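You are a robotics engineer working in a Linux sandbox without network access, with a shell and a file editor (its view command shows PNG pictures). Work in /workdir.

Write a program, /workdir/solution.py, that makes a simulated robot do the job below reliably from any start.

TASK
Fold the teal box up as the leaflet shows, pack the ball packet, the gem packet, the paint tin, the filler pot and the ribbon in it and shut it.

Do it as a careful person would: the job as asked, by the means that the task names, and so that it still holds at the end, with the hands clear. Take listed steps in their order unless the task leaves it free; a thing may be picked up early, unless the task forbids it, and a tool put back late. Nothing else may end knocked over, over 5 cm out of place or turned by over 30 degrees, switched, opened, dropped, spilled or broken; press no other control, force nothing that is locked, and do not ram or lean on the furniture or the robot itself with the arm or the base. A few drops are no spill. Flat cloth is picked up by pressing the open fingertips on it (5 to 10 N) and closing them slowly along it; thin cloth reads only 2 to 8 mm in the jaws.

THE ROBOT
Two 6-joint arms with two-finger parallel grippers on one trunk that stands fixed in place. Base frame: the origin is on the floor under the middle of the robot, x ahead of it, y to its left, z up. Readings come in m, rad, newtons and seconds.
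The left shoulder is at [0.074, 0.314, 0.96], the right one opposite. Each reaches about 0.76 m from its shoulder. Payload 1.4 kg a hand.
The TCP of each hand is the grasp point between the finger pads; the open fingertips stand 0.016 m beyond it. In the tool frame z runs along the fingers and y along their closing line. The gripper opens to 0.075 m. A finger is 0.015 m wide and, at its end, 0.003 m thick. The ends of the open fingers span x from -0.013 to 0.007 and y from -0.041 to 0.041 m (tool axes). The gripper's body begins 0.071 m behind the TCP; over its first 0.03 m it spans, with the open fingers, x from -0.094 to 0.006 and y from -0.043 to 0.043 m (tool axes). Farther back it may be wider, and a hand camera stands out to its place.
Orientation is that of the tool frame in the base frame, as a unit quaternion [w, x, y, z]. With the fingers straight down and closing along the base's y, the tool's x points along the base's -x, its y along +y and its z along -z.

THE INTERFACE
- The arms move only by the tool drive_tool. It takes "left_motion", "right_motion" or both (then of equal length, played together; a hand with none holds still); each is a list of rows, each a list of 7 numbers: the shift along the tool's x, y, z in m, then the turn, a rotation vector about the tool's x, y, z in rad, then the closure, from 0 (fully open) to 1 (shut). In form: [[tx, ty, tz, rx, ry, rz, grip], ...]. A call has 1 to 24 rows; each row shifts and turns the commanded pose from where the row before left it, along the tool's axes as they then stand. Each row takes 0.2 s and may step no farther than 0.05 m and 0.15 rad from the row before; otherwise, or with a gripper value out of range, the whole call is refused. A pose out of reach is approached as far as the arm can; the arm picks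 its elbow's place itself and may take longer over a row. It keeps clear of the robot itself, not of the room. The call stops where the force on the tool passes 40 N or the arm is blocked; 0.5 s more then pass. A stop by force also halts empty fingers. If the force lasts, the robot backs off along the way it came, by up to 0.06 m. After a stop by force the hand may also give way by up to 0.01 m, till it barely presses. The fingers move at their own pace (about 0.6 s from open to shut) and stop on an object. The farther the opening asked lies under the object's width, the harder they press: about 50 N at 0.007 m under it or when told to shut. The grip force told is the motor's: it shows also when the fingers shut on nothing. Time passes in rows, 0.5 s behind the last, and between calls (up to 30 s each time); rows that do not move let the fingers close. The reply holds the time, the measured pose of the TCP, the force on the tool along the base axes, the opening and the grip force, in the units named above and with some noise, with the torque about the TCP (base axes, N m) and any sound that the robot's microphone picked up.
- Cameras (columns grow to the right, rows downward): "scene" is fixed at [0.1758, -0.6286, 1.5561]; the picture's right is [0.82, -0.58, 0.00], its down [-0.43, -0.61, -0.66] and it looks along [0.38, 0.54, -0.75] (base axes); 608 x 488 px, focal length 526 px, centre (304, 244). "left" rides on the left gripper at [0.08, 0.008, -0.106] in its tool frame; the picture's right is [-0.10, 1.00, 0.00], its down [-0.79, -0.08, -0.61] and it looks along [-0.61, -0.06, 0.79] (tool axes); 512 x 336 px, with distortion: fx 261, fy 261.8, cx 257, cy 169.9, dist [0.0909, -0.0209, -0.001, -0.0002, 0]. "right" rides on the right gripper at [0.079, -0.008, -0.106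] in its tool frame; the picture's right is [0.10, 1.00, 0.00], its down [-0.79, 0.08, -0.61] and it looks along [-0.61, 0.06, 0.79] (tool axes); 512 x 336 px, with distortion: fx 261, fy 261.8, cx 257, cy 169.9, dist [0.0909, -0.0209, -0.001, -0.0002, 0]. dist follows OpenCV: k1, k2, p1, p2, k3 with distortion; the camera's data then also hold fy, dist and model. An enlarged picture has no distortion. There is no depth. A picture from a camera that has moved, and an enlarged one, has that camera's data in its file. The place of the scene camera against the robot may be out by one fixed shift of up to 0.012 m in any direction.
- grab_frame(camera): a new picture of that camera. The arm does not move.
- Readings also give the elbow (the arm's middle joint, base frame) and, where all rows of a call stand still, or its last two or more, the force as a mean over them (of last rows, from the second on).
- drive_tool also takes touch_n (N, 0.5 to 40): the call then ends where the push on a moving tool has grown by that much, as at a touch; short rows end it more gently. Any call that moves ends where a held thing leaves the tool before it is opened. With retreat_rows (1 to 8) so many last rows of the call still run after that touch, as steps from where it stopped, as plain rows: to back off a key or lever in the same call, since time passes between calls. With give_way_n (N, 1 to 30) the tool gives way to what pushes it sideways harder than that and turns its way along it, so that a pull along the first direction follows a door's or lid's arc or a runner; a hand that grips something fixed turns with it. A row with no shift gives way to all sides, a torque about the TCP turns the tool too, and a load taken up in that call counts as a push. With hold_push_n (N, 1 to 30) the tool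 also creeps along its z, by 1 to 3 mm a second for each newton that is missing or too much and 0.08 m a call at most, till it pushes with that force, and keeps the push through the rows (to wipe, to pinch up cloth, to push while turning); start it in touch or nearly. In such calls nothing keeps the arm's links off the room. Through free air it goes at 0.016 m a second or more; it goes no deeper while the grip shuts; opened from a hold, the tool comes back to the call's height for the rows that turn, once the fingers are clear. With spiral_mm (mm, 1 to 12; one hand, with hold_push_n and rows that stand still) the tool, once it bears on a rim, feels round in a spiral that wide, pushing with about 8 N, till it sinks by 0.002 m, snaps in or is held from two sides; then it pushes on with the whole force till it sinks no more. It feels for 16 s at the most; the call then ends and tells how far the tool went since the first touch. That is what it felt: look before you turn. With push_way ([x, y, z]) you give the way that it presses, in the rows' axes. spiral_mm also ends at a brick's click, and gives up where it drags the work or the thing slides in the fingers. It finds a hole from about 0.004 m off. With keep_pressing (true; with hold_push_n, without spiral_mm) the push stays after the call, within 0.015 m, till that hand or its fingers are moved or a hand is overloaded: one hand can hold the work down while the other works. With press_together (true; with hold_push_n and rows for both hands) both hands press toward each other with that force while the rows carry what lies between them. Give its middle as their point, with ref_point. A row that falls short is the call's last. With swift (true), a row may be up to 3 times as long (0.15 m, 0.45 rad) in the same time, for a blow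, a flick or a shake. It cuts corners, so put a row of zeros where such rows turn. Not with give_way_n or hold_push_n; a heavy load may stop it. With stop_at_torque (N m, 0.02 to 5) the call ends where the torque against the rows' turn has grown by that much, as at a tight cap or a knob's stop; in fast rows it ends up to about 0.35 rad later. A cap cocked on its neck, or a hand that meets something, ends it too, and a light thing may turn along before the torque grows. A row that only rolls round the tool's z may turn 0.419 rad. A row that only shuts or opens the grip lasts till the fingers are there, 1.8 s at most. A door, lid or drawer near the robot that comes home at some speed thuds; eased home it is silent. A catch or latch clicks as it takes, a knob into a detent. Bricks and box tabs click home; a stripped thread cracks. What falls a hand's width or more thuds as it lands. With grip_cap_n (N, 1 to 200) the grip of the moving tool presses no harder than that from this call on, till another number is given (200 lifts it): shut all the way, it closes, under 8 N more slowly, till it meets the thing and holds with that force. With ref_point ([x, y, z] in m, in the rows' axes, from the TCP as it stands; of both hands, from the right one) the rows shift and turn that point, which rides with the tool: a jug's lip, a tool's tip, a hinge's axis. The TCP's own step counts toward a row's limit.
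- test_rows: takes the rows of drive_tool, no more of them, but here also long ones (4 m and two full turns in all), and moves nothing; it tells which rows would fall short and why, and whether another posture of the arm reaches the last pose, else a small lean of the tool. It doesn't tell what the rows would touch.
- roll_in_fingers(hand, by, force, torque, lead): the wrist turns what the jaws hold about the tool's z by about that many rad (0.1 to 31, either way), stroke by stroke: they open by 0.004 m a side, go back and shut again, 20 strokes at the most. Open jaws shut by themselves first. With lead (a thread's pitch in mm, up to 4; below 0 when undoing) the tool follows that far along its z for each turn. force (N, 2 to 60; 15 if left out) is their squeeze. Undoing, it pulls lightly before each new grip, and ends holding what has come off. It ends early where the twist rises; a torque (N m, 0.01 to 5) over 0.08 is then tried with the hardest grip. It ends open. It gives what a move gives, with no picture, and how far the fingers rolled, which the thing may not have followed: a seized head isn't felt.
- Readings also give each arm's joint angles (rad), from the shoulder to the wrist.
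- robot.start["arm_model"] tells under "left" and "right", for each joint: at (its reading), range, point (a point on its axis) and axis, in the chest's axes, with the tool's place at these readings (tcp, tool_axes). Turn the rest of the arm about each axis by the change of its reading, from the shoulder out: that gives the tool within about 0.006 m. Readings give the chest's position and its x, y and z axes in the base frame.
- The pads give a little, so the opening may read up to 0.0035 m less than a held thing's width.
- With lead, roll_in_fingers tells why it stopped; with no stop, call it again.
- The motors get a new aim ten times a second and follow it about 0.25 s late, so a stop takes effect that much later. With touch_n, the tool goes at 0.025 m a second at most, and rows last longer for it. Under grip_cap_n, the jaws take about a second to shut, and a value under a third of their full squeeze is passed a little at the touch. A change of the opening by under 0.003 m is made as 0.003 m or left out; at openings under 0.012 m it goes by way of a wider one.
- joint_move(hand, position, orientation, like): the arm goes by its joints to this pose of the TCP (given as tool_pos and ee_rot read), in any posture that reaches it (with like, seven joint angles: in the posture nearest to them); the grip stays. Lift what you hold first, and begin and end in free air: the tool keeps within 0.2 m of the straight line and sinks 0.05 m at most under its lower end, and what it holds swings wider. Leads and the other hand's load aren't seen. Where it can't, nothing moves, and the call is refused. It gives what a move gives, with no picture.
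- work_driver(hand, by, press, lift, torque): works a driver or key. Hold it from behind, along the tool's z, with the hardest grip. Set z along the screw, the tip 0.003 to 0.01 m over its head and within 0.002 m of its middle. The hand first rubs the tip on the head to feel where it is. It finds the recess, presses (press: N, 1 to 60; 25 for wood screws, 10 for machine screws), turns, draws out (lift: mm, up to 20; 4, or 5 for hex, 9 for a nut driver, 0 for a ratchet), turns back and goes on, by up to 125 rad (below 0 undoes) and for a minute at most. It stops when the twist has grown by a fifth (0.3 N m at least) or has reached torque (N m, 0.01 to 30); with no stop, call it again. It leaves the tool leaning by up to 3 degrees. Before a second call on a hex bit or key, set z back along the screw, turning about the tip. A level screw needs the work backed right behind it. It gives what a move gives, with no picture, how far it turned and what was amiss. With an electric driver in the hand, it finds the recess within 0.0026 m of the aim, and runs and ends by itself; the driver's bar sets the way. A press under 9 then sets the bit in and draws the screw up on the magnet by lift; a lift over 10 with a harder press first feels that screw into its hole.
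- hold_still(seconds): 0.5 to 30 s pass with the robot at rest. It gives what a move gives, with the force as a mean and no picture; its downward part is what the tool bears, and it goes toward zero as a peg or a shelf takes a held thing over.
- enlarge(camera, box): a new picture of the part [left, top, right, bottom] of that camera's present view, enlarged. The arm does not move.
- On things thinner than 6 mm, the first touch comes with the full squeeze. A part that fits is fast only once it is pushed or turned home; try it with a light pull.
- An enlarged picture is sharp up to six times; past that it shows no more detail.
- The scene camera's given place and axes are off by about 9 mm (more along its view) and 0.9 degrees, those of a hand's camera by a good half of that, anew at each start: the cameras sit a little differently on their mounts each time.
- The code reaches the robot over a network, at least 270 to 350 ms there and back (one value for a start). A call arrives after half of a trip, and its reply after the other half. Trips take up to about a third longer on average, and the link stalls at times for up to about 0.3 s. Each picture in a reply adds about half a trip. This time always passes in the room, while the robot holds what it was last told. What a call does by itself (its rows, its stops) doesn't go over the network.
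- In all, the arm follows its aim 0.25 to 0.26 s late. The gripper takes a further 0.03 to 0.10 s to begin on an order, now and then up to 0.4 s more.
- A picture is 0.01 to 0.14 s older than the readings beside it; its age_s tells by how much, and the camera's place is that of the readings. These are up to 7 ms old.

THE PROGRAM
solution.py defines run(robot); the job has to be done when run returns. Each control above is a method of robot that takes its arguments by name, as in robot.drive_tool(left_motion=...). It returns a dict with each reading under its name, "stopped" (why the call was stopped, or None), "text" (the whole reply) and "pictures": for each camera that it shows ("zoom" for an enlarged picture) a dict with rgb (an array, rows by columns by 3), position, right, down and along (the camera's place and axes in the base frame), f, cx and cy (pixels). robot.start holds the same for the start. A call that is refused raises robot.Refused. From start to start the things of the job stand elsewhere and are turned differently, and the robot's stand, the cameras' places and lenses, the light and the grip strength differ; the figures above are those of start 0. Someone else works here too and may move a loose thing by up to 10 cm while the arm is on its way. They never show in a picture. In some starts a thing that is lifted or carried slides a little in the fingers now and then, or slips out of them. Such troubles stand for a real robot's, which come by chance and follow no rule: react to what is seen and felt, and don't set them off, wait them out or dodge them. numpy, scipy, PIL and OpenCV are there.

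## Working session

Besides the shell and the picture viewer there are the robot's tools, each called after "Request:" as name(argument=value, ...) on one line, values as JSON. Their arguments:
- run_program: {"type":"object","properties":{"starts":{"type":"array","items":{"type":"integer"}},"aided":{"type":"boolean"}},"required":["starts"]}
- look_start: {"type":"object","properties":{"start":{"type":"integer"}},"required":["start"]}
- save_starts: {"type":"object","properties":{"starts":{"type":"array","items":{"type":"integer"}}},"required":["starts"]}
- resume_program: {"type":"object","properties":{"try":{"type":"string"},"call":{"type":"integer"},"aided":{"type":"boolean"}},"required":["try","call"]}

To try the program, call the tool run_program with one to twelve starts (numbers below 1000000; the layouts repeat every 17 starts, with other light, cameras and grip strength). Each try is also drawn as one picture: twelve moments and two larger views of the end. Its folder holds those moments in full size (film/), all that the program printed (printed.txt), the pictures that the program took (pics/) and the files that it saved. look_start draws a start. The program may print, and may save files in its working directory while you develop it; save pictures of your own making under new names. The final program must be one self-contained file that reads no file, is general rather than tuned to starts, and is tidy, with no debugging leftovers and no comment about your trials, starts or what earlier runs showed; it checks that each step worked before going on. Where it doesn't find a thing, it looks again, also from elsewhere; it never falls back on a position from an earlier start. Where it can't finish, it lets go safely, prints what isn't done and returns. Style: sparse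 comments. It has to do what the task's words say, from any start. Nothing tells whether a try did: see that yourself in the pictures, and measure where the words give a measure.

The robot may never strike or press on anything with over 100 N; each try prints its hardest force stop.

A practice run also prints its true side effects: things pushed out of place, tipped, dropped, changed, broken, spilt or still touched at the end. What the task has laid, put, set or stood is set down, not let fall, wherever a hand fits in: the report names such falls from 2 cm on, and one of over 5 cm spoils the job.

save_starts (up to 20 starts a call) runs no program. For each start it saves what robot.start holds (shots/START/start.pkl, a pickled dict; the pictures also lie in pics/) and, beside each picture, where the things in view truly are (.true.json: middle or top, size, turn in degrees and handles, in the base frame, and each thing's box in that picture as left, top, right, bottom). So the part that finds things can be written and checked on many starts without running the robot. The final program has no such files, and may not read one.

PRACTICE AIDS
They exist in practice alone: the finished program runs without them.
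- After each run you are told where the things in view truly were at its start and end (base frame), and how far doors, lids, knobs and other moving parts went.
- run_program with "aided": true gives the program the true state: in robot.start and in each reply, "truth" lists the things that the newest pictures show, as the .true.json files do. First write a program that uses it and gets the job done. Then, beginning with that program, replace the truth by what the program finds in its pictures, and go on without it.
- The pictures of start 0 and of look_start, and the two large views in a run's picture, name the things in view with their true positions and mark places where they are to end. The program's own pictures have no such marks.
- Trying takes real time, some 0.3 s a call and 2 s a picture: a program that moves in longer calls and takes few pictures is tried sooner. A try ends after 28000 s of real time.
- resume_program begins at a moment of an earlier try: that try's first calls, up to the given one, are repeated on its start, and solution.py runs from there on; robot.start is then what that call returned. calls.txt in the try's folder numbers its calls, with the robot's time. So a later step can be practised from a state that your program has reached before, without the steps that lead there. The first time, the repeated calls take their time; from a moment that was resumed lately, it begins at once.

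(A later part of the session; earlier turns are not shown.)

```bash
cd /workdir && cat src/b_box.py && cat src/e_watch.py
```

```text
TABLE = 0.740
CARD = 0.0028


def mirrored(points):
    return [(-x, y) for x, y in points[::-1]]


def build_panels():
    """name: (parent, hinge point, hinge axis, outline) in the flat blank; x to the far side, y to the front."""
    def whole(half):
        return half + mirrored(half)

    ear = [(84.8, 83.5), (133, 83.5), (133, 122.5), (123.2, 142.3), (84.8, 142.3)]
    wing = [(76.5, -295), (122.7, -276.2), (122.7, -193.5), (114, -176.3), (104.3, -162), (95.4, -152.1),
            (86, -146.3), (76.5, -145)]
    table = {
        "base": (None, (0, 0), X, whole([(81.5, -86.5), (81.5, 86.5)])),
        "front": ("base", (0, 86.5), X, whole([(83, 86.5), (83, 139.7)])),
        "top": ("front", (0, 139.7), X, whole([(78.8, 139.7), (78.5, 146.5)])),
        "inner": ("top", (0, 146.5), X, whole([(78.5, 146.5), (75.5, 196.5)])),
        "back": ("base", (0, -86.5), -X, whole([(81.7, -139.7), (81.7, -86.5)])),
        "lid": ("back", (0, -139.7), -X, whole([(78.2, -302.4), (78.2, -139.7)])),
        "flap": ("lid", (0, -302.4), -X, whole([(60.7, -345.3), (72.5, -302.4)])),
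    }
    for side, s in SIDES.items():
        flip = list if s > 0 else mirrored
        table[side] = ("base", (81.5 * s, 0), -s * Y, flip([(81.5, -83.5), (134.8, -83.5), (134.8, 83.5), (81.5, 83.5)]))
        table[side + " front ear"] = (side, (0, 83.5), X, flip(ear))
        table[side + " back ear"] = (side, (0, -83.5), -X, flip([(x, -y) for x, y in ear[::-1]]))
        table[side + " wing"] = ("lid", (76.5 * s, 0), -s * Y, flip(wing))
        table[side + " tab"] = ("inner", (0, 196.5), X, flip([(27, 196.5), (63, 196.5), (60, 199.5), (30, 199.5)]))
    return {name: (parent, np.r_[hinge, 0] / 1000, axis, np.array(outline) / 1000)
            for name, (parent, hinge, axis, outline) in table.items()}


def lineage(name):
    return [name] + lineage(PANELS[name][0]) if name else []


def walls(outline):
    """Outward normals and offsets of a convex outline's edges."""
    d = np.roll(outline, -1, 0) - outline
    normal = np.c_[d[:, 1], -d[:, 0]] / np.linalg.norm(d, axis=1)[:, None]
    return normal, (normal * outline).sum(1)


def beyond(outline, points):
    normal, offset = walls(outline)
    return (points[..., :2] @ normal.T - offset).max(-1)


def build_rim(step=0.005):
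    """Each panel as a slab of planes (flagged where they show teal), and points along the edges of its faces."""
    slabs, rows = [], []
    for i, (name, (parent, _, _, outline)) in enumerate(PANELS.items()):
        kin = [PANELS[n][3] for n in NAMES if n == parent or PANELS[n][0] == name]
        planes = [(0, 0, 1, CARD / 2, 1), (0, 0, -1, CARD / 2, 1)]
        for a, b, normal, offset in zip(outline, np.roll(outline, -1, 0), *walls(outline)):
            length = np.linalg.norm(b - a)
            count = max(1, int(length / step))
            points = a + np.outer((np.arange(count) + 0.5) / count, b - a)
            joined = np.min([beyond(k, points + 0.001 * normal) for k in kin], 0) < 0
            planes.append((*normal, 0, offset, joined.mean() > 0.6))
            rows += [(i, *p, z, *(b - a) / length, 0) for p in points for z in (CARD / 2, -CARD / 2) if length > 0.008]
        slabs.append(np.array(planes, float))
    rows = np.array(rows)
    return slabs, rows[:, 0].astype(int), rows[:, 1:4], rows[:, 4:7]


SIDES = {"near": -1, "far": 1}
PANELS = build_panels()
NAMES = list(PANELS)
CREASES = [n for n in NAMES[1:] if not n.endswith("tab")]
SWINGS = np.array([[crease in lineage(name) for crease in CREASES] for name in NAMES])
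SLABS, RIM_PANEL, RIM_AT, RIM_WAY = build_rim()


def lying(x, y, yaw):
    return frame(rot(Z * yaw), [x, y, TABLE + CARD / 2])


class Box:
    """Where the base lies and how far each crease is folded (degrees)."""

    def __init__(self, pose, fold=None):
        self.pose = pose
        self.fold = dict.fromkeys(NAMES[1:], 0.0) | (fold or {})
        self.frames = {"base": pose}
        for name in NAMES[1:]:
            parent, hinge, axis, _ = PANELS[name]
            self.frames[name] = self.frames[parent] @ about(hinge, axis * self.fold[name] * RAD)

    @property
    def spot(self):
        return self.pose[0, 3], self.pose[1, 3], np.arctan2(self.pose[1, 0], self.pose[0, 0])

    def folded(self, fold):
        return Box(self.pose, self.fold | fold)

    def moved(self, pose):
        return Box(pose, self.fold)

    def hit(self, eye, rays):
        """How far along each ray the card is met, and whether it shows teal there."""
        depth, teal = np.full(len(rays), np.inf), np.zeros(len(rays), bool)
        for name, planes in zip(NAMES, SLABS):
            back = inv(self.frames[name])
            slope = rays @ (planes[:, :3] @ back[:3, :3]).T + 1e-12
            t = (planes[:, 3] - planes[:, :3] @ apply(back, eye)) / slope
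            entries = np.where(slope < 0, t, -np.inf)
            enter = entries.max(1)
            met = (enter < np.where(slope > 0, t, np.inf).min(1)) & (enter > 0) & (enter < depth)
            depth[met], teal[met] = enter[met], planes[entries[met].argmax(1), 4] > 0
        return depth, teal


class Ground:
    """Where the table is free, by the votes of several views."""

    CELL = 0.005
    XS, YS = np.arange(0.15, 0.75, CELL), np.arange(-0.7, 0.4, CELL)

    def __init__(self, views):
        points = np.stack(np.broadcast_arrays(self.XS[:, None], self.YS, TABLE), -1)
        red, _, blue = np.moveaxis([view.rgb for view in views], -1, 0)
        warmth = (red - blue).clip(0) / np.sqrt(red + 10)
        flat = (warmth > 0.55 * np.percentile(warmth, 96)) | (np.array([view.teal for view in views]) > 0.15)
        past_fingers = cv2.erode(np.float32(np.sum(flat, 0) > 1), np.ones((7, 7)))
        seen = free = 0
        for view, mask in zip(views, flat):
            uv = view.project(points)
            steep = (view.eye[2] - TABLE) / np.linalg.norm(points - view.eye, axis=-1)
            vote = steep ** 8 * view.holds(uv) * sample(past_fingers, uv)
            seen, free = seen + vote, free + vote * sample(np.float32(mask), uv)
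        self.blocked = cv2.medianBlur(np.float32(free < 0.55 * seen), 3)
        off_table = self.blocked[:, (self.YS > -0.45) & (self.YS < -0.08)].mean(1) > 0.25
        self.edge = self.XS[off_table & (self.XS < 0.42)].max(initial=0.15) + self.CELL / 2
        self.blocked[self.XS < self.edge + 0.015] = 0

    def spot(self, ideal, support, parts):
        """The spot nearest to the ideal one that is support behind the table's edge and has these rectangles free."""
        def cost(spot):
            x, y = self.XS - spot[0], self.YS - spot[1]
            hits = sum(self.blocked[(x > x0) & (x < x1)][:, (y > y0) & (y < y1)].sum() for x0, x1, y0, y1 in parts)
            overhang = max(0, self.edge + support - spot[0])
            return 0.01 * hits + 30 * overhang + np.hypot(2 * (spot[0] - ideal[0]), spot[1] - ideal[1])

        shifts = itertools.product(np.arange(-0.04, 0.061, self.CELL), np.arange(-0.2, 0.001, self.CELL))
        return (*min((np.add(ideal, shift) for shift in shifts), key=cost), 0.0)


class Watch(Rig):
    """Keeps track of the box."""

    PARKS = {"left": (0.29, 0.48, 0.96), "right": (0.29, -0.48, 0.96)}
    # fingertips (x; y from the box's middle; height), the camera's side, and where the fingers point
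    STUDIES = {
        "right": [(0.34, -0.02, 0.19, 180, 0.1, 0), (0.40, 0.03, 0.16, 250, 0, 0.2), (0.33, 0.08, 0.15, 215, 0.2, 0.4),
                  (0.45, 0.04, 0.13, 170, 0.45, 0), (0.40, 0.04, 0.11, 125, 0, -0.1), (0.38, -0.12, 0.17, 95, 0.1, -0.2),
                  (0.32, -0.13, 0.11, 150, -0.2, -0.2), (0.44, -0.18, 0.12, 190, 0.3, -0.3),
                  (0.36, -0.22, 0.12, 230, -0.3, 0), (0.44, -0.16, 0.15, 275, 0.3, 0.1),
                  (0.35, -0.05, 0.11, 265, -0.35, 0.1), (0.32, -0.06, 0.12, 185, 0, 0.5)],
        "left": [(0.40, 0.24, 0.19, 90, 0.1, -0.35), (0.33, 0.16, 0.16, 130, 0.1, -0.1), (0.45, 0.20, 0.13, 60, 0, -0.3),
                 (0.42, 0.12, 0.12, 175, 0.3, -0.5), (0.32, 0.10, 0.13, 200, 0, -0.2), (0.34, 0.02, 0.15, 160, 0.3, -0.4),
                 (0.40, 0.06, 0.12, 100, 0.35, -0.3), (0.36, 0.24, 0.12, 105, -0.25, -0.1), (0.31, 0.17, 0.11, 170, -0.2, 0),
                 (0.44, 0.28, 0.13, 70, -0.1, -0.6)],
    }

    def __init__(self, robot):
        super().__init__(robot)
        self.box = Box(lying(0.43, -0.25, 0))
        # the range of each crease that has moved unseen, and other states that the box may have sprung to
        self.unsure, self.rivals = {}, []
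        self.ground = self.scene_pose = self.home = None

    def scene(self):
        view = View(self.robot.grab_frame(camera="scene")["pictures"]["scene"])
        view.pose = view.read if self.scene_pose is None else self.scene_pose
        return view

    def clear_height(self):
        corners = [apply(T, np.c_[PANELS[n][3], np.zeros(len(PANELS[n][3]))]) for n, T in self.box.frames.items()]
        return max(TABLE + 0.085, np.vstack(corners)[:, 2].max() + 0.035)

    def go(self, hand, pose, width=None, over=None):
        self.travel(hand, pose, width, over or self.clear_height())

    def park(self, hand):
        pose = tool(-Z, -X, np.array(self.PARKS[hand.name]))
        if gap(pose, hand.want)[0] > 0.01:
            self.go(hand, pose, OPENING)

    def levelled(self):
        return self.box.moved(lying(*self.box.spot))

    def look(self, hand):
        """Takes the box's state from this hand's camera, if the picture settles it."""
        view, fits = self.view(hand), []
        for fold, unsure in [({}, self.unsure), *self.rivals]:
            fit = find_box(self.levelled().folded(fold), view, unsure)
            if fit.good and all(fit.shows(crease) for crease in unsure):
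                fits.append(fit)
        if fits:
            self.box, self.unsure, self.rivals = max(fits, key=lambda fit: fit.count * fit.share).box, {}, []
        return bool(fits)

    def glance(self):
        """Takes the box's rough place from the scene camera."""
        play = LYING * [1, 1, 8, 1, 1, 1]
        fit = find_box(self.levelled(), self.scene(), self.unsure, play, 0.25, 0.8)
        if fit.count > 60 and fit.share > 0.5:
            self.box = self.box.moved(lying(*fit.box.spot))

    def search(self, hand):
        """Looks at the box from several sides until it is seen."""
        for _ in range(2):
            crease = next(reversed(self.unsure), "base")
            middle = apply(self.box.frames[crease], np.r_[PANELS[crease][3].mean(0), 0])
            middle = np.r_[(2 * middle[:2] + self.box.pose[:2, 3]) / 3, self.clear_height() + 0.04]
            poses = [tool(-Z - 0.15 * side, side, middle + 0.07 * side) for side in map(heading, np.arange(8) * np.pi / 4)]
            poses = [T for T in poses if hand.ease(T) > 0.03 and T[0, 3] < self.box.spot[0] + 0.08]
            for pose in sorted(poses, key=lambda T: gap(T, hand.want)[1]):
                self.go(hand, pose)
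                self.grip(hand, 0)
                if self.look(hand):
                    return
            self.glance()
        raise Trouble("the box can't be made out")

    def see(self, hand):
        if not self.look(hand):
            self.search(hand)

    def lies_at(self, spot, leeway=0.012):
        shift, turn = gap(self.box.pose, lying(*spot))
        return shift < leeway and turn < 6 * leeway

    def hover(self, hand, pose, width, over=None):
        """Goes to a pose that is a function of the box, and makes sure from there that the box is where it was."""
        for _ in range(5):
            if self.home and not self.lies_at(self.home, 0.03):
                raise Trouble("the box has been moved")
            aimed = pose()
            self.go(hand, aimed, width, over)
            if not self.look(hand):
                before = None if self.unsure else self.box.pose
                self.search(hand)
                if before is not None and gap(before, self.box.pose)[0] < 0.005:
                    self.go(hand, pose(), width, over)
                    return
            elif gap(aimed, pose())[0] < 0.015:
                return
        raise Trouble("the box doesn't stay in its place")

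    def study(self, hand, leeway):
        """Learns the arm's errors from many views of the box; leeway is how well its place is known."""
        views, sightings, spot = [], [], self.box.spot
        for x, y, z, cam, *lean in self.STUDIES[hand.name]:
            point = np.array([x, spot[1] + y, TABLE + z])
            out = unit((point - hand.chain.point[0]) * [1, 1, 0])
            poses = [tool([*lean, -1] + 0.12 * k * out, heading(cam * RAD), point - 0.025 * k * out) for k in range(4)]
            pose = hand.easiest(poses, lambda pose: [pose], 0.03)
            if hand.ease(pose) < 0.03:
                continue
            self.go(hand, pose, OPENING)
            views.append(self.view(hand))
            fit = find_box(self.box, views[-1], None, LOOSE, reaches=(40, 30, 20, 12, 8, 5, 3, 2, 2))
            if fit.good and fit.count > 75:
                sightings.append((views[-1], fit))
                if len(sightings) in (1, 4):
                    self.box = self.box.moved(lying(*hand.calibrate(sightings, spot, leeway)[0]))
        if len(sightings) < 6:
            raise Trouble("too few views show the box")
        spot, misses = hand.calibrate(sightings, spot, leeway)
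        self.box = self.box.moved(lying(*spot))
        if np.sort(misses)[-2] > 0.008:
            hand.errors = hand.PRIOR.copy()
            hand.yield_to_stop()
            raise Trouble("the views of the box disagree")
        for view in views:
            view.pose = hand.camera(view)
        return views

    def survey(self):
        self.park(self.left)
        self.glance()
        views = self.study(self.right, 0.03)
        for x, y, lean in ((0.37, 0.04, 0), (0.48, 0, 0.25), (0.47, -0.15, 0.2), (0.36, -0.3, -0.2)):
            self.go(self.right, tool([lean, 0, -1], -X, np.array([x, y, TABLE + 0.19])))
            views.append(self.view(self.right))
        self.ground = Ground(views)
        view = self.scene()
        fit = find_box(self.box, view, None, LOOSE * [0.4, 0.4, 0.4, 0.1, 0.1, 0.1])
        if fit.good:
            self.scene_pose = self.box.pose @ inv(fit.box.pose) @ view.pose
```

```bash
cd /workdir && cat src/c_see.py && cat src/d_arm.py
```

```text
class View:
    """A picture freed of its lens's distortion; read is where the camera was read to be, pose where it is."""

    def __init__(self, picture):
        u, _, vt = np.linalg.svd(np.column_stack([picture["right"], picture["down"], picture["along"]]))
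        self.read = self.pose = frame(u @ vt, picture["position"])
        self.f = np.array([picture["f"], picture.get("fy", picture["f"])])
        self.centre = np.array([picture["cx"], picture["cy"]]) - 0.5
        K = np.array([[self.f[0], 0, self.centre[0]], [0, self.f[1], self.centre[1]], [0, 0, 1]])
        rgb = np.asarray(picture["rgb"], np.float32)
        self.size = np.array(rgb.shape[1::-1])
        maps = cv2.initUndistortRectifyMap(K, np.array(picture.get("dist", np.zeros(5)), float), None, K,
                                           rgb.shape[1::-1], cv2.CV_32FC1)
        self.valid = cv2.erode(cv2.remap(np.ones(rgb.shape[:2], np.float32), *maps, cv2.INTER_NEAREST),
                               np.ones((5, 5)), borderValue=0)
        self.rgb = cv2.GaussianBlur(cv2.remap(rgb, *maps, cv2.INTER_CUBIC).clip(0, 255), (0, 0), 0.6)
        self.teal = tealness(self.rgb)

    @property
    def eye(self):
        return self.pose[:3, 3]

    def project(self, points):
        c = apply(inv(self.pose), points)
        return np.where(c[..., 2:] > 0.02, c[..., :2] / np.maximum(c[..., 2:], 0.02) * self.f + self.centre, -1e3)

    def rays(self, uv):
        n = (uv - self.centre) / self.f
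        return np.concatenate([n, np.ones_like(n[..., :1])], -1) @ self.pose[:3, :3].T

    def holds(self, uv):
        return sample(self.valid, uv) > 0.99

    def gradient(self, points, normal):
        """How a shift of each point moves its picture along the normal (px per m)."""
        c = apply(inv(self.pose), points)
        n = normal * self.f
        return np.c_[n, -(n * c[:, :2]).sum(1) / c[:, 2]] / c[:, 2:] @ self.pose[:3, :3].T


def sample(image, uv):
    if uv.size == 0:
        return np.zeros(uv.shape[:-1] + image.shape[2:], np.float32)
    grid = uv.astype(np.float32).reshape(len(uv), -1, 2)
    return cv2.remap(image, grid, None, cv2.INTER_LINEAR).reshape(uv.shape[:-1] + image.shape[2:])


def tealness(rgb):
    """About 0.3 or more on the card, near 0 on grey, below 0 on wood."""
    r, g, b = np.moveaxis(rgb, -1, 0)
    return (np.minimum(g, b + 0.25 * g) - r) / (g + 12)


class Rim:
    """The points of the card's edges where a view should pass from teal to something else."""

    def __init__(self, box, view, panels=NAMES, width=1.0):
        chosen = np.isin(RIM_PANEL, [NAMES.index(n) for n in panels])
        panel = RIM_PANEL[chosen]
        F = np.array(list(box.frames.values()))[panel]
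        at = np.einsum("nij,nj->ni", F[:, :3, :3], RIM_AT[chosen]) + F[:, :3, 3]
        uv = view.project(at)
        along = view.project(at + 0.001 * np.einsum("nij,nj->ni", F[:, :3, :3], RIM_WAY[chosen])) - uv
        length = np.linalg.norm(along, axis=1)
        keep = view.holds(uv) & (length > 0.1)
        panel, at, uv = panel[keep], at[keep], uv[keep]
        normal = along[keep, ::-1] * [1, -1] / length[keep, None]
        steps = np.array([-2.5 * width, -0.3, 0.3, 1.8 * width])
        steps = np.r_[steps, -steps[[3, 0]]]
        depth, teal = box.hit(view.eye, view.rays(uv + normal * steps[:, None, None]).reshape(-1, 3))
        depth, teal = depth.reshape(6, -1), teal.reshape(6, -1)
        bare = depth[1:3].min(0) > (at - view.eye) @ view.pose[:3, 2] - 0.005
        falls = teal[0] & teal[1] & ~teal[2] & ~teal[3]
        rises = teal[5] & teal[2] & ~teal[1] & ~teal[4]
        keep = bare & (falls | rises)
        self.panel, self.at, self.uv = panel[keep], at[keep], uv[keep]
        self.normal = (normal * np.where(falls, 1, -1)[:, None])[keep]

    def score(self, view):
        inner, outer = (sample(view.teal, self.uv + k * self.normal) for k in (-2.5, 1.3))
        return np.where(np.abs(inner) < 0.1, -0.02, np.clip(inner.clip(None, 0.45) - outer, 0, 0.3) - 0.12).sum()

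    def offsets(self, view, reach):
        """How far along its normal each point's nearest edge lies; nan where there is none."""
        steps = np.arange(-reach - 3, reach + 3.1, 0.5)
        uv = self.uv[:, None] + self.normal[:, None] * steps[:, None]
        rgb = sample(view.rgb, uv)
        green, teal = rgb[..., 1] - rgb[..., 0], tealness(rgb)
        drop = green[:, 3:-7] - green[:, 7:-3]
        before, peak, after = drop[:, :-2], drop[:, 1:-1], drop[:, 2:]
        inner, outer = teal[:, 2:-10], np.minimum(teal[:, 9:-3], teal[:, 11:-1])
        good = (peak >= before) & (peak > after) & (peak > 3) & (inner > 0.16) & (outer < 0.65 * inner - 0.02)
        good &= view.holds(uv[:, 6:-6])
        place = steps[6:-6] + 0.25 * (before - after) / np.minimum(before - 2 * peak + after, -1e-3)
        place = np.where(good, place, np.inf)
        best = place[np.arange(len(place)), np.abs(place).argmin(1)]
        return np.where(np.isfinite(best), best, np.nan)


LYING = np.array([0.03, 0.03, 0.002, 0.008, 0.008, 0.2])
LOOSE = np.array([0.05, 0.05, 0.05, 0.2, 0.2, 0.2])


class Fit:
    """The box fitted to the edges in a view; slack tells how many degrees each crease may be off."""

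    def __init__(self, box, view, slack=None, play=LYING, reaches=(12, 8, 5, 3, 2, 2), panels=NAMES):
        spread = np.r_[play, [(slack or {}).get(n, 1.0) * RAD for n in CREASES]]
        total = np.zeros(len(spread))
        self.box, self.count, self.share = box, 0, 0.0
        for reach in reaches:
            rim = Rim(box, view, panels)
            off = rim.offsets(view, reach)
            found = np.isfinite(off)
            if found.sum() < 20:
                return
            at, g, off = rim.at[found], view.gradient(rim.at[found], rim.normal[found]), off[found]
            hinges = [(apply(box.frames[n], PANELS[n][1]), box.frames[n][:3, :3] @ PANELS[n][2]) for n in CREASES]
            swing = np.column_stack([np.cross(at - point, g) @ axis for point, axis in hinges])
            J = np.c_[g, np.cross(at - box.pose[:3, 3], g), swing * SWINGS[rim.panel[found]]]
            scale, step = max(0.5, reach / 4), np.zeros(len(spread))
            for _ in range(5):
                weight = 0.3 / scale ** 2 / (1 + ((off - J @ step) / scale) ** 2) ** 2
                info = J.T @ (J * weight[:, None]) + np.diag(spread ** -2)
                step = np.linalg.solve(info, J.T @ (weight * off) - total / spread ** 2)
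            total += step
            pose = frame(rot(step[3:6]) @ box.pose[:3, :3], box.pose[:3, 3] + step[:3])
            box = Box(pose, {n: box.fold[n] + turn / RAD for n, turn in zip(CREASES, step[6:])})
        met = np.zeros(len(found), bool)
        met[found] = np.abs(off - J @ step) < 1.2
        shown = met | (np.abs(sample(view.teal, rim.uv - 2.5 * rim.normal)) > 0.1)
        self.box, self.count, self.share = box, met.sum(), met.sum() / shown.sum()
        self.covariance = np.linalg.inv(info)
        self.doubt = np.sqrt(np.diag(self.covariance))
        self.panel, self.met = rim.panel[shown], met[shown]

    @property
    def good(self):
        return self.count > (40 if self.share > 0.85 else 60) and self.share > 0.6 and self.doubt[:2].max() < 0.003

    def shows(self, crease):
        """Whether the edges of this panel are where the fit has them."""
        met = self.met[self.panel == NAMES.index("inner" if crease == "top" else crease)]
        return met.sum() >= 6 and met.mean() > 0.5 and self.doubt[6 + CREASES.index(crease)] < 3 * RAD


def swung(box, view, unsure):
    """The box with each of these creases at the angle in its range that suits the view best."""
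    for crease, (low, high) in unsure.items():
        later = set(list(unsure)[list(unsure).index(crease) + 1:])
        panels = [n for n in NAMES if crease in lineage(n) and not later & set(lineage(n))]
        boxes = [box.folded({crease: angle}) for angle in np.arange(low, high + 1, 1.5)]
        box = max(boxes, key=lambda b: Rim(b, view, panels).score(view))
    return box


def guesses(box, view, span, turn, count=5):
    """Poses on the table near the box's own at which its outline suits the view."""
    step = max(0.006, span / 14)
    zoom = view.f[0] / np.linalg.norm(view.eye - box.pose[:3, 3])
    rim = Rim(box, view, width=5 * zoom / 500)
    if len(rim.at) < 20:
        return []
    pick = np.linspace(0, len(rim.at) - 1, 120).astype(int)
    at, across = rim.at[pick], view.rays(rim.normal[pick] + view.centre) - view.pose[:3, 2]
    across *= 0.8 * step / np.linalg.norm(across, axis=1)[:, None]
    teal = cv2.GaussianBlur((view.teal.clip(0.05, 0.3) - 0.05) * view.valid, (0, 0), 0.5 * step * zoom)
    shifts = np.array([(x, y, 0) for x in np.arange(-span, span + 1e-6, step) for y in np.arange(-span, span + 1e-6, step)])
    scored = []
    for yaw in np.arange(-turn, turn + 1e-6, step / 0.2):
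        T = about(box.pose[:3, 3], Z * yaw)
        inner, outer = (view.project(apply(T, at + k * across) + shifts[:, None]) for k in (-1, 1))
        score = ((sample(teal, inner) - sample(teal, outer)) * view.holds(outer)).sum(1)
        scored += [(score[i], frame(None, shifts[i]) @ T @ box.pose) for i in np.argsort(-score)[:3]]
    poses = []
    for _, pose in sorted(scored, key=lambda s: -s[0]):
        if all(gap(pose, p)[0] > 2.5 * step or gap(pose, p)[1] > 12 * step for p in poses):
            poses.append(pose)
    return poses[:count]


def find_box(box, view, unsure=None, play=LYING, span=0.13, turn=0.6, reaches=(12, 8, 5, 3, 2, 2)):
    """Fits the box near where it was, else farther off; unsure gives the range of creases that have moved."""
    unsure = unsure or {}
    settled = [n for n in NAMES if not set(lineage(n)) & set(unsure)]
    slack = {n: 2 for n in CREASES if abs(box.fold[n]) > 5} | dict.fromkeys(unsure, 8)

    def attempt(pose):
        fit = Fit(box.moved(pose), view, slack, play, reaches, settled)
        if not unsure:
            return fit
        found = swung(fit.box if fit.count > 30 else box.moved(pose), view, unsure)
        return Fit(found.moved(lying(*found.spot)), view, slack, play, (6, 4, 3, 2, 2))

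    fits = [attempt(box.pose)]
    for reach, swing in ((0.03, 0.15), (span, turn)):
        if fits[0].good and fits[0].share > 0.7:
            break
        fits += [attempt(pose) for pose in guesses(box, view, reach, swing, 3)]
        fits.sort(key=lambda f: -f.count * f.share)
    return fits[0]


OPENING = 0.075
TIP = np.array([-0.003, 0, 0.016])
NO_FORCE = np.zeros(3)


class Trouble(Exception):
    pass


def tool(z, cam, point, at=TIP):
    """The pose with the fingers along z, the camera towards cam and the tool's point at on this point."""
    R = aim(z, cam)
    return frame(R, point - R @ at)


def raised(pose, height):
    return frame(None, Z * height) @ pose


def backed(pose, distance):
    return pose @ frame(None, -Z * distance)


class Hand:
    """One arm: what it was told, where it is meant to be, and how its readings differ from the truth."""

    # joint offsets, base shift, camera shift and turn, give of the big and the small joints under weight
    PRIOR = np.r_[0, -0.03, np.zeros(13), 0.1 * RAD, 0.7 * RAD]
    SPREAD = np.r_[0.02, 0.04, 0.04, 0.08, 0.04, 0.03, [0.015] * 3, 0.004, 0.004, 0.007, [0.007] * 3, 0.04 * RAD, 0.3 * RAD]
    SOFTNESS = 1 / np.repeat([80, 10], 3)
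    FLEX = np.repeat([0.06, 0.42], 3) * RAD
    # balls that stand for the hand
    BALLS = np.array([(0, 0, 0, 24), (-12, 0, -35, 17), (-50, 0, -50, 17), (-12, 35, -85, 15), (-12, -35, -85, 15),
                      (-75, 35, -85, 15), (-75, -35, -85, 15), (-44, 0, -125, 32), (80, 0, -106, 15)]) / 1000

    def __init__(self, start, name):
        self.name = name
        self.chain = Chain(start, name)
        self.mount = inv(read_pose(start, name)) @ View(start["pictures"][name]).read
        self.errors = self.PRIOR.copy()
        self.width, self.at, self.cap = OPENING, TIP, 200
        self.note(start)
        self.yield_to_stop()
        self.adrift = False

    def note(self, reply):
        self.read = read_pose(reply, self.name)
        self.opening, self.squeeze = reply[self.name + "_gripper_width"], reply[self.name + "_gripper_force"]

    def yield_to_stop(self):
        self.told, self.force, self.trim, self.adrift = self.read, NO_FORCE, np.zeros(6), True
        self.want = self.true(self.chain.solve(self.read)[0])

    def bend(self, q, errors):
        return errors[:6] - np.repeat(errors[15:], 3) * self.chain.weights(q)

    def true(self, q, errors=None):
        errors = self.errors if errors is None else errors
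        return frame(None, errors[6:9]) @ self.chain.forward(q + self.bend(q, errors))

    def joints(self, pose):
        """What the motors read when the hand truly has this pose."""
        q = self.chain.solve(frame(None, -self.errors[6:9]) @ pose)[0]
        return q - self.bend(q - self.bend(q, self.errors), self.errors)

    def camera(self, view, errors=None):
        errors = self.errors if errors is None else errors
        q = self.chain.solve(view.read @ inv(self.mount))[0]
        return self.true(q, errors) @ self.mount @ frame(rot(errors[12:15]), errors[9:12])

    def order(self, pose, force=NO_FORCE, at=TIP):
        """The joint angles to command so that the soft arm has this pose and pushes with this force."""
        q = self.joints(pose)
        if not force.any():
            return q
        lead = self.chain.torques(q, at, force) * (self.SOFTNESS + self.FLEX)
        shift, turn = gap(self.chain.forward(q), self.chain.forward(q + lead))
        return q + lead / max(1, shift / 0.082, turn / 0.26)

    @property
    def pose(self):
        q = self.chain.solve(self.read)[0]
        return self.true(q - self.FLEX * self.chain.torques(q, self.at, self.force))

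    def ease(self, pose, force=NO_FORCE, at=TIP):
        """How far this pose keeps from the joints' ends, the table, the trunk and the other arm; below 0 it can't be had."""
        height = (apply(pose, self.BALLS[3:, :3])[:, 2] - self.BALLS[3:, 3]).min() - TABLE - 0.01
        return min(3 * height, *(self.room(self.order(pose, f, at)) for f in ((force, NO_FORCE) if force.any() else (force,))))

    def lifted(self, pose, height):
        """The pose raised, and drawn in as far as the arm's length asks for."""
        pose = raised(pose, max(0, height))
        inward = frame(None, 0.005 * unit((self.chain.point[0] - pose[:3, 3]) * [1, 1, 0]))
        for _ in range(30):
            if self.joints(pose)[2] > self.chain.range[2, 0] + 0.04:
                break
            pose = inward @ pose
        return pose

    def balls(self, pose):
        elbow, knuckle, wrist = self.chain.solve(pose)[1]
        centres = np.vstack([apply(pose, self.BALLS[:, :3]), wrist, knuckle, (elbow + 3 * knuckle) / 4])
        return np.c_[centres, np.r_[self.BALLS[:, 3], 0.05, 0.04, 0.05]]

    def room(self, q):
        balls = self.balls(self.chain.forward(q))
        plate = np.hypot(np.maximum(balls[:, 0] - 0.175, 0), np.maximum(np.abs(balls[:, 2] - 0.858) - 0.038, 0))
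        other = (np.linalg.norm(balls[:, None, :3] - self.others[:, :3], axis=2) - self.others[:, 3]).min(1)
        room = (np.minimum(plate, other) - balls[:, 3]).min()
        return min((q - self.chain.range[:, 0]).min(), (self.chain.range[:, 1] - q).min(), 3 * room)

    def easiest(self, options, poses, enough=0.07):
        """The first option whose poses are all had with ease, else the one that comes nearest to that."""
        best, most = None, -np.inf
        for option in options:
            ease = min(self.ease(*p) if isinstance(p, tuple) else self.ease(p) for p in poses(option))
            if ease > most:
                best, most = option, ease
            if ease > enough:
                break
        return best

    def calibrate(self, sightings, spot, leeway):
        """Fits the errors to views of the box at rest; gives the box's spot and each view's misfit in m."""
        seen = [(view, inv(view.pose) @ fit.box.pose, fit.covariance[:6, :6]) for view, fit in sightings]
        seen = [(view, T, np.linalg.inv(np.linalg.cholesky(4 * C + np.diag(np.repeat([0.0005, 0.002], 3) ** 2))))
                for view, T, C in seen]
        prior, spread = np.r_[self.PRIOR, spot], np.r_[self.SPREAD, leeway, leeway, 5 * leeway]

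        def misses(p):
            box = lying(*p[-3:])
            poses = [self.camera(view, p[:-3]) @ T for view, T, _ in seen]
            return [np.r_[T[:3, 3] - box[:3, 3], rotvec(T[:3, :3] @ box[:3, :3].T)] for T in poses]

        def residuals(p):
            return np.concatenate([W @ miss for miss, (_, _, W) in zip(misses(p), seen)] + [(p - prior) / spread])

        p = least_squares(residuals, np.r_[self.errors, spot], loss="soft_l1", f_scale=2, x_scale=spread, ftol=1e-3).x
        self.errors = p[:-3]
        self.want = self.true(self.chain.solve(self.told)[0])
        return p[-3:], np.linalg.norm(np.array(misses(p))[:, :3], axis=1)


class Rig:
    """Moves the hands by true poses."""

    def __init__(self, robot):
        self.robot = robot
        self.left, self.right = self.hands = [Hand(robot.start, name) for name in ("left", "right")]
        self.clicks = 0
        self.note(robot.start)

    def note(self, reply):
        for hand in self.hands:
            hand.note(reply)
        for hand, other in (self.hands, self.hands[::-1]):
            hand.others = other.balls(other.read)
        self.clicks += sum(line.count("click") for line in reply.get("text", "").split("\n") if line.startswith("heard"))
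        return reply

    def wait(self, seconds):
        self.note(self.robot.hold_still(seconds=seconds))

    def view(self, hand):
        view = View(self.robot.grab_frame(camera=hand.name)["pictures"][hand.name])
        view.pose = hand.camera(view)
        return view

    def play(self, hand, steps, cap=200):
        """Drives through joint angles and openings. A card's edge that slips off a finger is no reason to stop."""
        for _ in range(50):
            rows, reached, told = [], [], hand.told
            for index, (q, width) in enumerate(steps):
                pose = hand.chain.forward(np.clip(q, *(hand.chain.range + [0.005, -0.005]).T))
                shift, turn = gap(told, pose)
                count = int(max(shift / 0.048, turn / 0.145)) + 1
                for way in [blend(told, pose, (i + 1) / count) for i in range(count)]:
                    step, told = inv(told) @ way, way
                    rows.append([*step[:3, 3].tolist(), *rotvec(step[:3, :3]).tolist(),
                                 float(np.clip(1 - width / OPENING, 0, 1))])
                    reached.append((index, way))
            reply = self.note(self.robot.drive_tool(**{hand.name + "_motion": rows[:24]}, grip_cap_n=min(cap, hand.cap)))
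            stop = reply["stopped"]
            short = re.search(r"row (\d+): ([^;]*); short by (\S+) m and ([\d.]+) rad", reply["text"])
            if stop:
                self.recover(hand, stop)
                steps = steps[reached[int(re.search(r"row (\d+)", stop)[1]) - 1][0]:]
            elif short:
                if float(short[3]) > 0.008 or float(short[4]) > 0.15:
                    hand.yield_to_stop()
                    raise Trouble(short[2])
                hand.told, hand.adrift = hand.read, True
                steps = steps[reached[int(short[1]) - 1][0] + 1:]
                if not steps:
                    return
            elif len(rows) > 24:
                hand.told, steps = reached[23][1], steps[reached[24][0]:]
            else:
                hand.told = told
                return
        raise Trouble("the arm keeps being stopped")

    def recover(self, hand, stop):
        """A stop takes the push off both hands; one that was holding the work takes it up again."""
        other = self.left if hand is self.right else self.right
        for each in self.hands:
            each.told, each.adrift = each.read, True
        if other.name + " hand" in stop:
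            other.yield_to_stop()
        elif other.force.any():
            self.move(other, other.want, force=other.force, at=other.at)
        if "left the tool" not in stop:
            hand.yield_to_stop()
            raise Trouble(stop)

    def move(self, hand, poses, width=None, force=NO_FORCE, at=TIP, speed=0.15, turn=0.7, settle=0, cap=200):
        """Goes straight from pose to pose; settle is how often the arm's lag is then made up for."""
        poses = poses if isinstance(poses, list) else [poses]
        widths = width if isinstance(width, list) else [hand.width if width is None else width] * len(poses)
        steps = []
        for pose, hand.width in zip(poses, widths):
            shift, angle = gap(hand.want, pose)
            count = int(max(5 * shift / speed, 5 * angle / turn, np.linalg.norm(force - hand.force) / 4)) + 1
            for s in np.arange(1, count + 1) / count:
                q = hand.order(hand.lifted(blend(hand.want, pose, s), 0), (1 - s) * hand.force + s * force, at)
                steps.append((q + hand.trim, hand.width))
            hand.want, hand.force, hand.at = pose, force, at
        self.play(hand, steps, cap)
        for _ in range(settle):
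            if np.linalg.norm(apply(hand.pose, at) - apply(hand.want, at)) < 0.001:
                break
            lag = hand.joints(hand.want) - hand.joints(hand.pose)
            hand.trim = np.clip(hand.trim + 0.8 * lag, -0.03, 0.03)
            self.play(hand, [(hand.order(hand.want, force, at) + hand.trim, hand.width)], cap)

    def grip(self, hand, width, cap=200):
        self.move(hand, hand.want, width, hand.force, hand.at, cap=cap)

    def travel(self, hand, pose, width=None, over=0.0):
        """Goes by the joints through free air, on a long way with the fingertips at the height over; they close last."""
        way = [hand.want, pose]
        shift, turn = gap(*way)
        if shift > 0.05 or turn > 0.5:
            way[1:1] = [hand.lifted(T, over - apply(T, TIP)[2]) for T in way]
        if hand.adrift:
            self.anchor(hand)
        low, high = (hand.chain.range + [0.01, -0.01]).T
        way = [np.clip(hand.joints(T), low, high) for T in way]
        width = hand.width if width is None else width
        steps = []
        for a, b in zip(way, way[1:]):
            hand.width = width if b is way[-1] else max(width, hand.width)
            count = int(np.abs(b - a) @ [0.5, 0.5, 0.4, 0.25, 0.2, 0.05] / 0.06 + np.abs(b - a).max() / 0.16) + 1
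            steps += [(q, hand.width) for q in np.linspace(a, b, count + 1)[1:]]
        hand.want, hand.force, hand.trim = hand.true(way[-1]), NO_FORCE, np.zeros(6)
        self.play(hand, steps)

    def anchor(self, hand):
        """After a stop the commanded pose is known only roughly; a move by the joints sets it anew."""
        pose = hand.read
        x, y, z, w = Rotation.from_matrix(pose[:3, :3]).as_quat().tolist()
        try:
            self.note(self.robot.joint_move(hand=hand.name, position=pose[:3, 3].tolist(), orientation=[w, x, y, z]))
        except self.robot.Refused:
            return
        hand.told, hand.adrift = pose, False
```

```bash
cd /workdir && cat src/f_fold.py
```

```text
class Pinch:
    """Jaws that stand across a crease: one finger beside it, the other at the free panel's edge.

    A flat panel is rolled up a little by its edge, a half-raised one is hoisted into the jaws and turned,
    and a standing one is pushed over while its edge slides up the pad."""

    def __init__(self, box, crease, along, cam, goal=150):
        _, hinge, self.axis, outline = PANELS[crease]
        self.box, self.cam, self.goal = box, cam, goal * RAD
        self.out = np.cross(Z, self.axis)
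        self.hinge = hinge + np.abs(self.axis) * along
        self.length = (outline @ self.out[:2]).max() - hinge @ self.out
        self.start = max(0, box.fold[crease]) * RAD
        sliding = self.start > 52 * RAD and goal > 130 and crease != "far"
        self.way = "roll" if self.start < 12 * RAD else "slide" if sliding else "hoist"
        span = self.length * np.cos(self.start) + CARD / 2 * np.sin(self.start)
        self.inset = {"roll": 0.003, "hoist": 0.005, "slide": min(0.044, 0.071 - span)}[self.way]
        self.force = box.pose[:3, :3] @ {"roll": -24 * Z - 3 * self.out, "hoist": -7 * Z, "slide": -21 * Z}[self.way]
        self.upright = -4 * RAD if self.way == "roll" else 0
        self.wide = min(OPENING, self.inset + span + 0.006)
        self.side = -np.sign(np.cross(-Z, cam) @ self.out)

    def at(self, width):
        return TIP + Y * self.side * width / 2

    def pose(self, lean, width, height=0.0, sprung=0.0):
        """sprung is the share of its own slope that the lid still has."""
        point = self.hinge - self.inset * self.out + Z * CARD / 2
        if point[1] < PANELS["back"][1][1]:
            point = apply(about(PANELS["back"][1], -X * sprung * self.box.fold["back"] * RAD), point)
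        point[2] += height + 0.003 * max(0, np.sin(lean))
        return self.box.pose @ tool(np.sin(lean) * self.out - np.cos(lean) * Z, self.cam, point, self.at(width))

    def width(self, angle, lean):
        c, d, rest = CARD / 2, self.inset, angle - lean
        if rest < np.pi / 2:
            return self.length * np.cos(rest) + c * np.sin(rest) + d * np.cos(lean) - c * np.sin(lean)
        return (c + d * np.sin(angle) + c * np.cos(angle)) / np.sin(rest)

    def stroke(self, most):
        """Leans and openings that push a standing panel over."""
        goal = min(self.goal, np.arccos(np.clip((0.004 - self.inset * np.cos(most)) / self.length, -1, 1)) + most)
        angles = np.linspace(self.start, goal, 2 + int((goal - self.start) / (3 * RAD)))
        leans = np.clip((angles - max(self.start, 60 * RAD)) / 2.2, 0, most)
        return [(lean, self.width(angle, lean)) for angle, lean in zip(angles, leans)]

    def hoisted(self, angle):
        """Pose and opening of jaws that have the panel at this angle, its edge stuck to one pad."""
        depth = min(self.length * np.sin(self.start) - CARD / 2, self.length / 2)
        a = min(angle, np.pi / 2)
        width = (depth * np.cos(a) + CARD) / np.sin(a)
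        across = self.length * np.cos(a) + CARD / 2 * np.sin(a) - width / 2
        height = self.length * np.sin(max(self.start, min(a - 8 * RAD, 60 * RAD))) - depth
        point = self.hinge + across * self.out + Z * height
        return self.box.pose @ about(self.hinge, self.axis * (angle - a)) @ tool(-Z, self.cam, point), width

    def key_poses(self, lean):
        last = (self.hoisted((90 + lean) * RAD)[0] if self.way == "hoist"
                else (self.pose(lean * RAD, 0.06), self.force, self.at(0.06)))
        return [self.pose(0, OPENING, 0.08, 1), (self.pose(0, self.wide), self.force, self.at(self.wide)), last]


class Folder(Watch):
    """Folds single panels."""

    def __init__(self, robot):
        super().__init__(robot)
        self.held, self.lean = None, 0

    def seize(self):
        self.grip(self.right, 0)
        if not 0.0003 < self.right.opening < 0.006:
            raise Trouble("the card isn't in the fingers")

    def let_go(self, width=0.03, back=0.045):
        self.grip(self.right, width)
        self.move(self.right, backed(self.right.want, back))
        self.drop_hold()

    def drop_hold(self):
        if self.held and not self.locked:
            self.box = self.box.folded(self.held[1])
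        self.held = None

    @property
    def locked(self):
        return self.clicks >= 2

    def turn(self, pose, start, goal, rest):
        """Holds a seized panel bent for a while, and lets it back before letting go."""
        self.move(self.right, [pose(angle) for angle in np.linspace(start, goal, 16)], speed=0.08)
        self.wait(7)
        self.move(self.right, [pose(angle) for angle in np.linspace(goal, rest, 8)], speed=0.08)

    def roll(self, p, most):
        hand, lean = self.right, p.upright
        width = p.width(p.start, lean)
        self.move(hand, [p.pose(lean, width)] * 6, width - 0.008, p.force, p.at(width), cap=8)
        for _ in range(5):
            width = hand.opening
            self.move(hand, [p.pose(lean, width)] * 3, width - 0.004, p.force, p.at(width))
            if hand.squeeze > 14:
                break
        self.move(hand, [p.pose(most / 2, width), p.pose(most, width)], None, p.force, p.at(width), turn=0.35)
        self.wait(6)
        self.release(p, most)

    def push_over(self, p, most):
        stroke = p.stroke(most)
        for part in (stroke[i:i + 12] for i in range(0, len(stroke), 12)):
            self.move(self.right, [p.pose(*way) for way in part], [width - 0.001 for _, width in part], p.force,
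                      p.at(part[-1][1]), turn=0.15)
        self.wait(7)
        self.release(p, stroke[-1][0])

    def release(self, p, lean):
        widths = list(np.linspace(self.right.opening, OPENING, 5))
        self.move(self.right, [p.pose(lean, width) for width in widths], widths, 0.6 * p.force, self.right.at)
        self.move(self.right, [p.pose(lean, OPENING, 0.003), p.pose(0, OPENING, 0.006)])

    def hoist(self, p, most):
        angles = np.arctan(1 / np.linspace(1 / np.tan(p.start), 0.05, 12))
        for part, force in ((angles[angles < 0.7], p.force), (angles[angles >= 0.7], NO_FORCE)):
            if len(part):
                poses, widths = zip(*map(p.hoisted, part))
                self.move(self.right, list(poses), list(widths), force, speed=0.025)
        self.seize()
        self.turn(lambda angle: p.hoisted(angle * RAD)[0], 90, min(p.goal / RAD, 90 + most / RAD), 85)
        self.grip(self.right, 0.04)

    def pinch(self, p):
        hand, lean = self.right, p.upright
        most = hand.easiest(range(57 if p.way == "hoist" else 36, 20, -3), p.key_poses, 0.035) * RAD
        slopes = np.linspace(1, 0, 5) if p.box.fold["back"] > 3 else [0]
        self.move(hand, p.pose(lean, p.wide, 0.058 if p.start > 0.2 else 0.03, slopes[0]), p.wide, settle=1)
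        self.move(hand, [p.pose(lean, p.wide, 0.004, s) for s in slopes], speed=0.08, settle=2)
        self.move(hand, p.pose(lean, p.wide, -0.004), speed=0.03)
        try:
            self.move(hand, p.pose(lean, p.wide), force=p.force, at=p.at(p.wide))
            {"roll": self.roll, "hoist": self.hoist, "slide": self.push_over}[p.way](p, most)
        except Trouble as trouble:
            print(f"A pinch is broken off: {trouble}")
            self.move(hand, [raised(hand.want, 0.004), p.pose(0, OPENING, 0.008)], OPENING)
        shifts = [p.pose(0, 0, 0, s)[:3, 3] - p.pose(0, 0)[:3, 3] for s in slopes[::-1]]
        self.move(hand, [frame(None, shift) @ hand.want for shift in shifts], speed=0.08)
        self.move(hand, [raised(hand.want, 0.03), p.pose(0, OPENING, 0.08, 1)], [hand.width, OPENING])

    def crease(self, name, site, least, wanted=0):
        """Bends a crease till it stays at the least angle, once more if it is short of the wanted one."""
        def plan():
            return Pinch(self.box, name, *site)

        for _ in range(12):
            self.hover(self.right, lambda: plan().pose(0, OPENING, 0.08, 1), OPENING)
            angle = self.box.fold[name]
            if angle >= max(least, wanted):
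                return
            wanted *= angle < least
            self.unsure = {"back": (0, 36)} if self.box.fold["back"] > 3 and "back" in lineage(name) else {}
            self.unsure[name] = max(-4, angle - 15), 110
            self.pinch(plan())
        raise Trouble(f"the {name} panel doesn't stay up")

    def side_site(self, sides):
        options = [(side, (along, cam)) for along in (0, -0.04) for side in sides for cam in (-Y, Y)]
        return self.right.easiest(options, lambda o: Pinch(self.box, o[0], *o[1]).key_poses(33), 0.15)

    def side_grip(self, side, along, tilt, cam, angle=None):
        """The pose in the box's frame of a hand that holds a side wall by its faces."""
        s = SIDES[side]
        grip = tool([-s * np.cos(tilt * RAD), np.sin(tilt * RAD), 0], cam, np.array([s * 0.1095, along, 0]))
        return Box(np.eye(4), {side: self.box.fold[side] if angle is None else angle}).frames[side] @ grip

    def take_side(self, grips, *poses):
        """Seizes a side wall in the easiest of these ways, given the poses that the box is to have."""
        def key_poses(how):
            grip = self.side_grip(*how, 89)
            return [backed(self.box.pose @ grip, 0.05)] + [T @ grip for T in (self.box.pose, *poses)]

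        side, *how = self.right.easiest(list(itertools.product(*grips)), key_poses, 0.1)
        self.hover(self.right, lambda: backed(self.box.pose @ self.side_grip(side, *how), 0.05), 0.036)
        self.move(self.right, self.box.pose @ self.side_grip(side, *how), settle=1)
        self.seize()
        self.held = self.side_grip(side, *how, 89), {side: self.box.fold[side]}
        self.box = self.box.folded({side: 89})
        self.carry(np.eye(4))

    def carry(self, *tilts, speed=0.06):
        """Moves the box in the right hand through these poses, given in the frame in which it lies."""
        self.move(self.right, [self.box.pose @ T @ self.held[0] for T in tilts], speed=speed, turn=5 * speed, settle=1)

    def slide(self, spot):
        self.box, self.home = self.box.moved(lying(*spot)), None
        self.carry(np.eye(4))

    def bring(self, spot, sides=tuple(SIDES)):
        """Slides the box to a spot by a side wall that stands."""
        self.home = None
        for _ in range(4):
            if self.lies_at(spot):
                self.home = spot
                return
            self.park(self.left)
            self.take_side([sides, (0, -0.04), (0, 20), (-Y, Y)], lying(*spot), raised(lying(*spot), 0.05))
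            self.slide(spot)
            self.let_go()
            self.see(self.right)
        raise Trouble("the box can't be brought to a free spot")

    def flat_spot(self, support=0.045):
        return self.ground.spot((0.40, -0.17), support, [(-0.14, 0.147, -0.15, 0.15), (-0.09, 0.09, 0.15, 0.22),
                                                         (-0.06, 0.13, 0.22, 0.27), (-0.13, 0.135, -0.35, -0.15)])

    def tray_spot(self, support=0.06):
        return self.ground.spot((0.39, -0.03), support, [(-0.095, 0.105, -0.15, 0.15), (-0.13, 0.135, -0.35, -0.15)])
```

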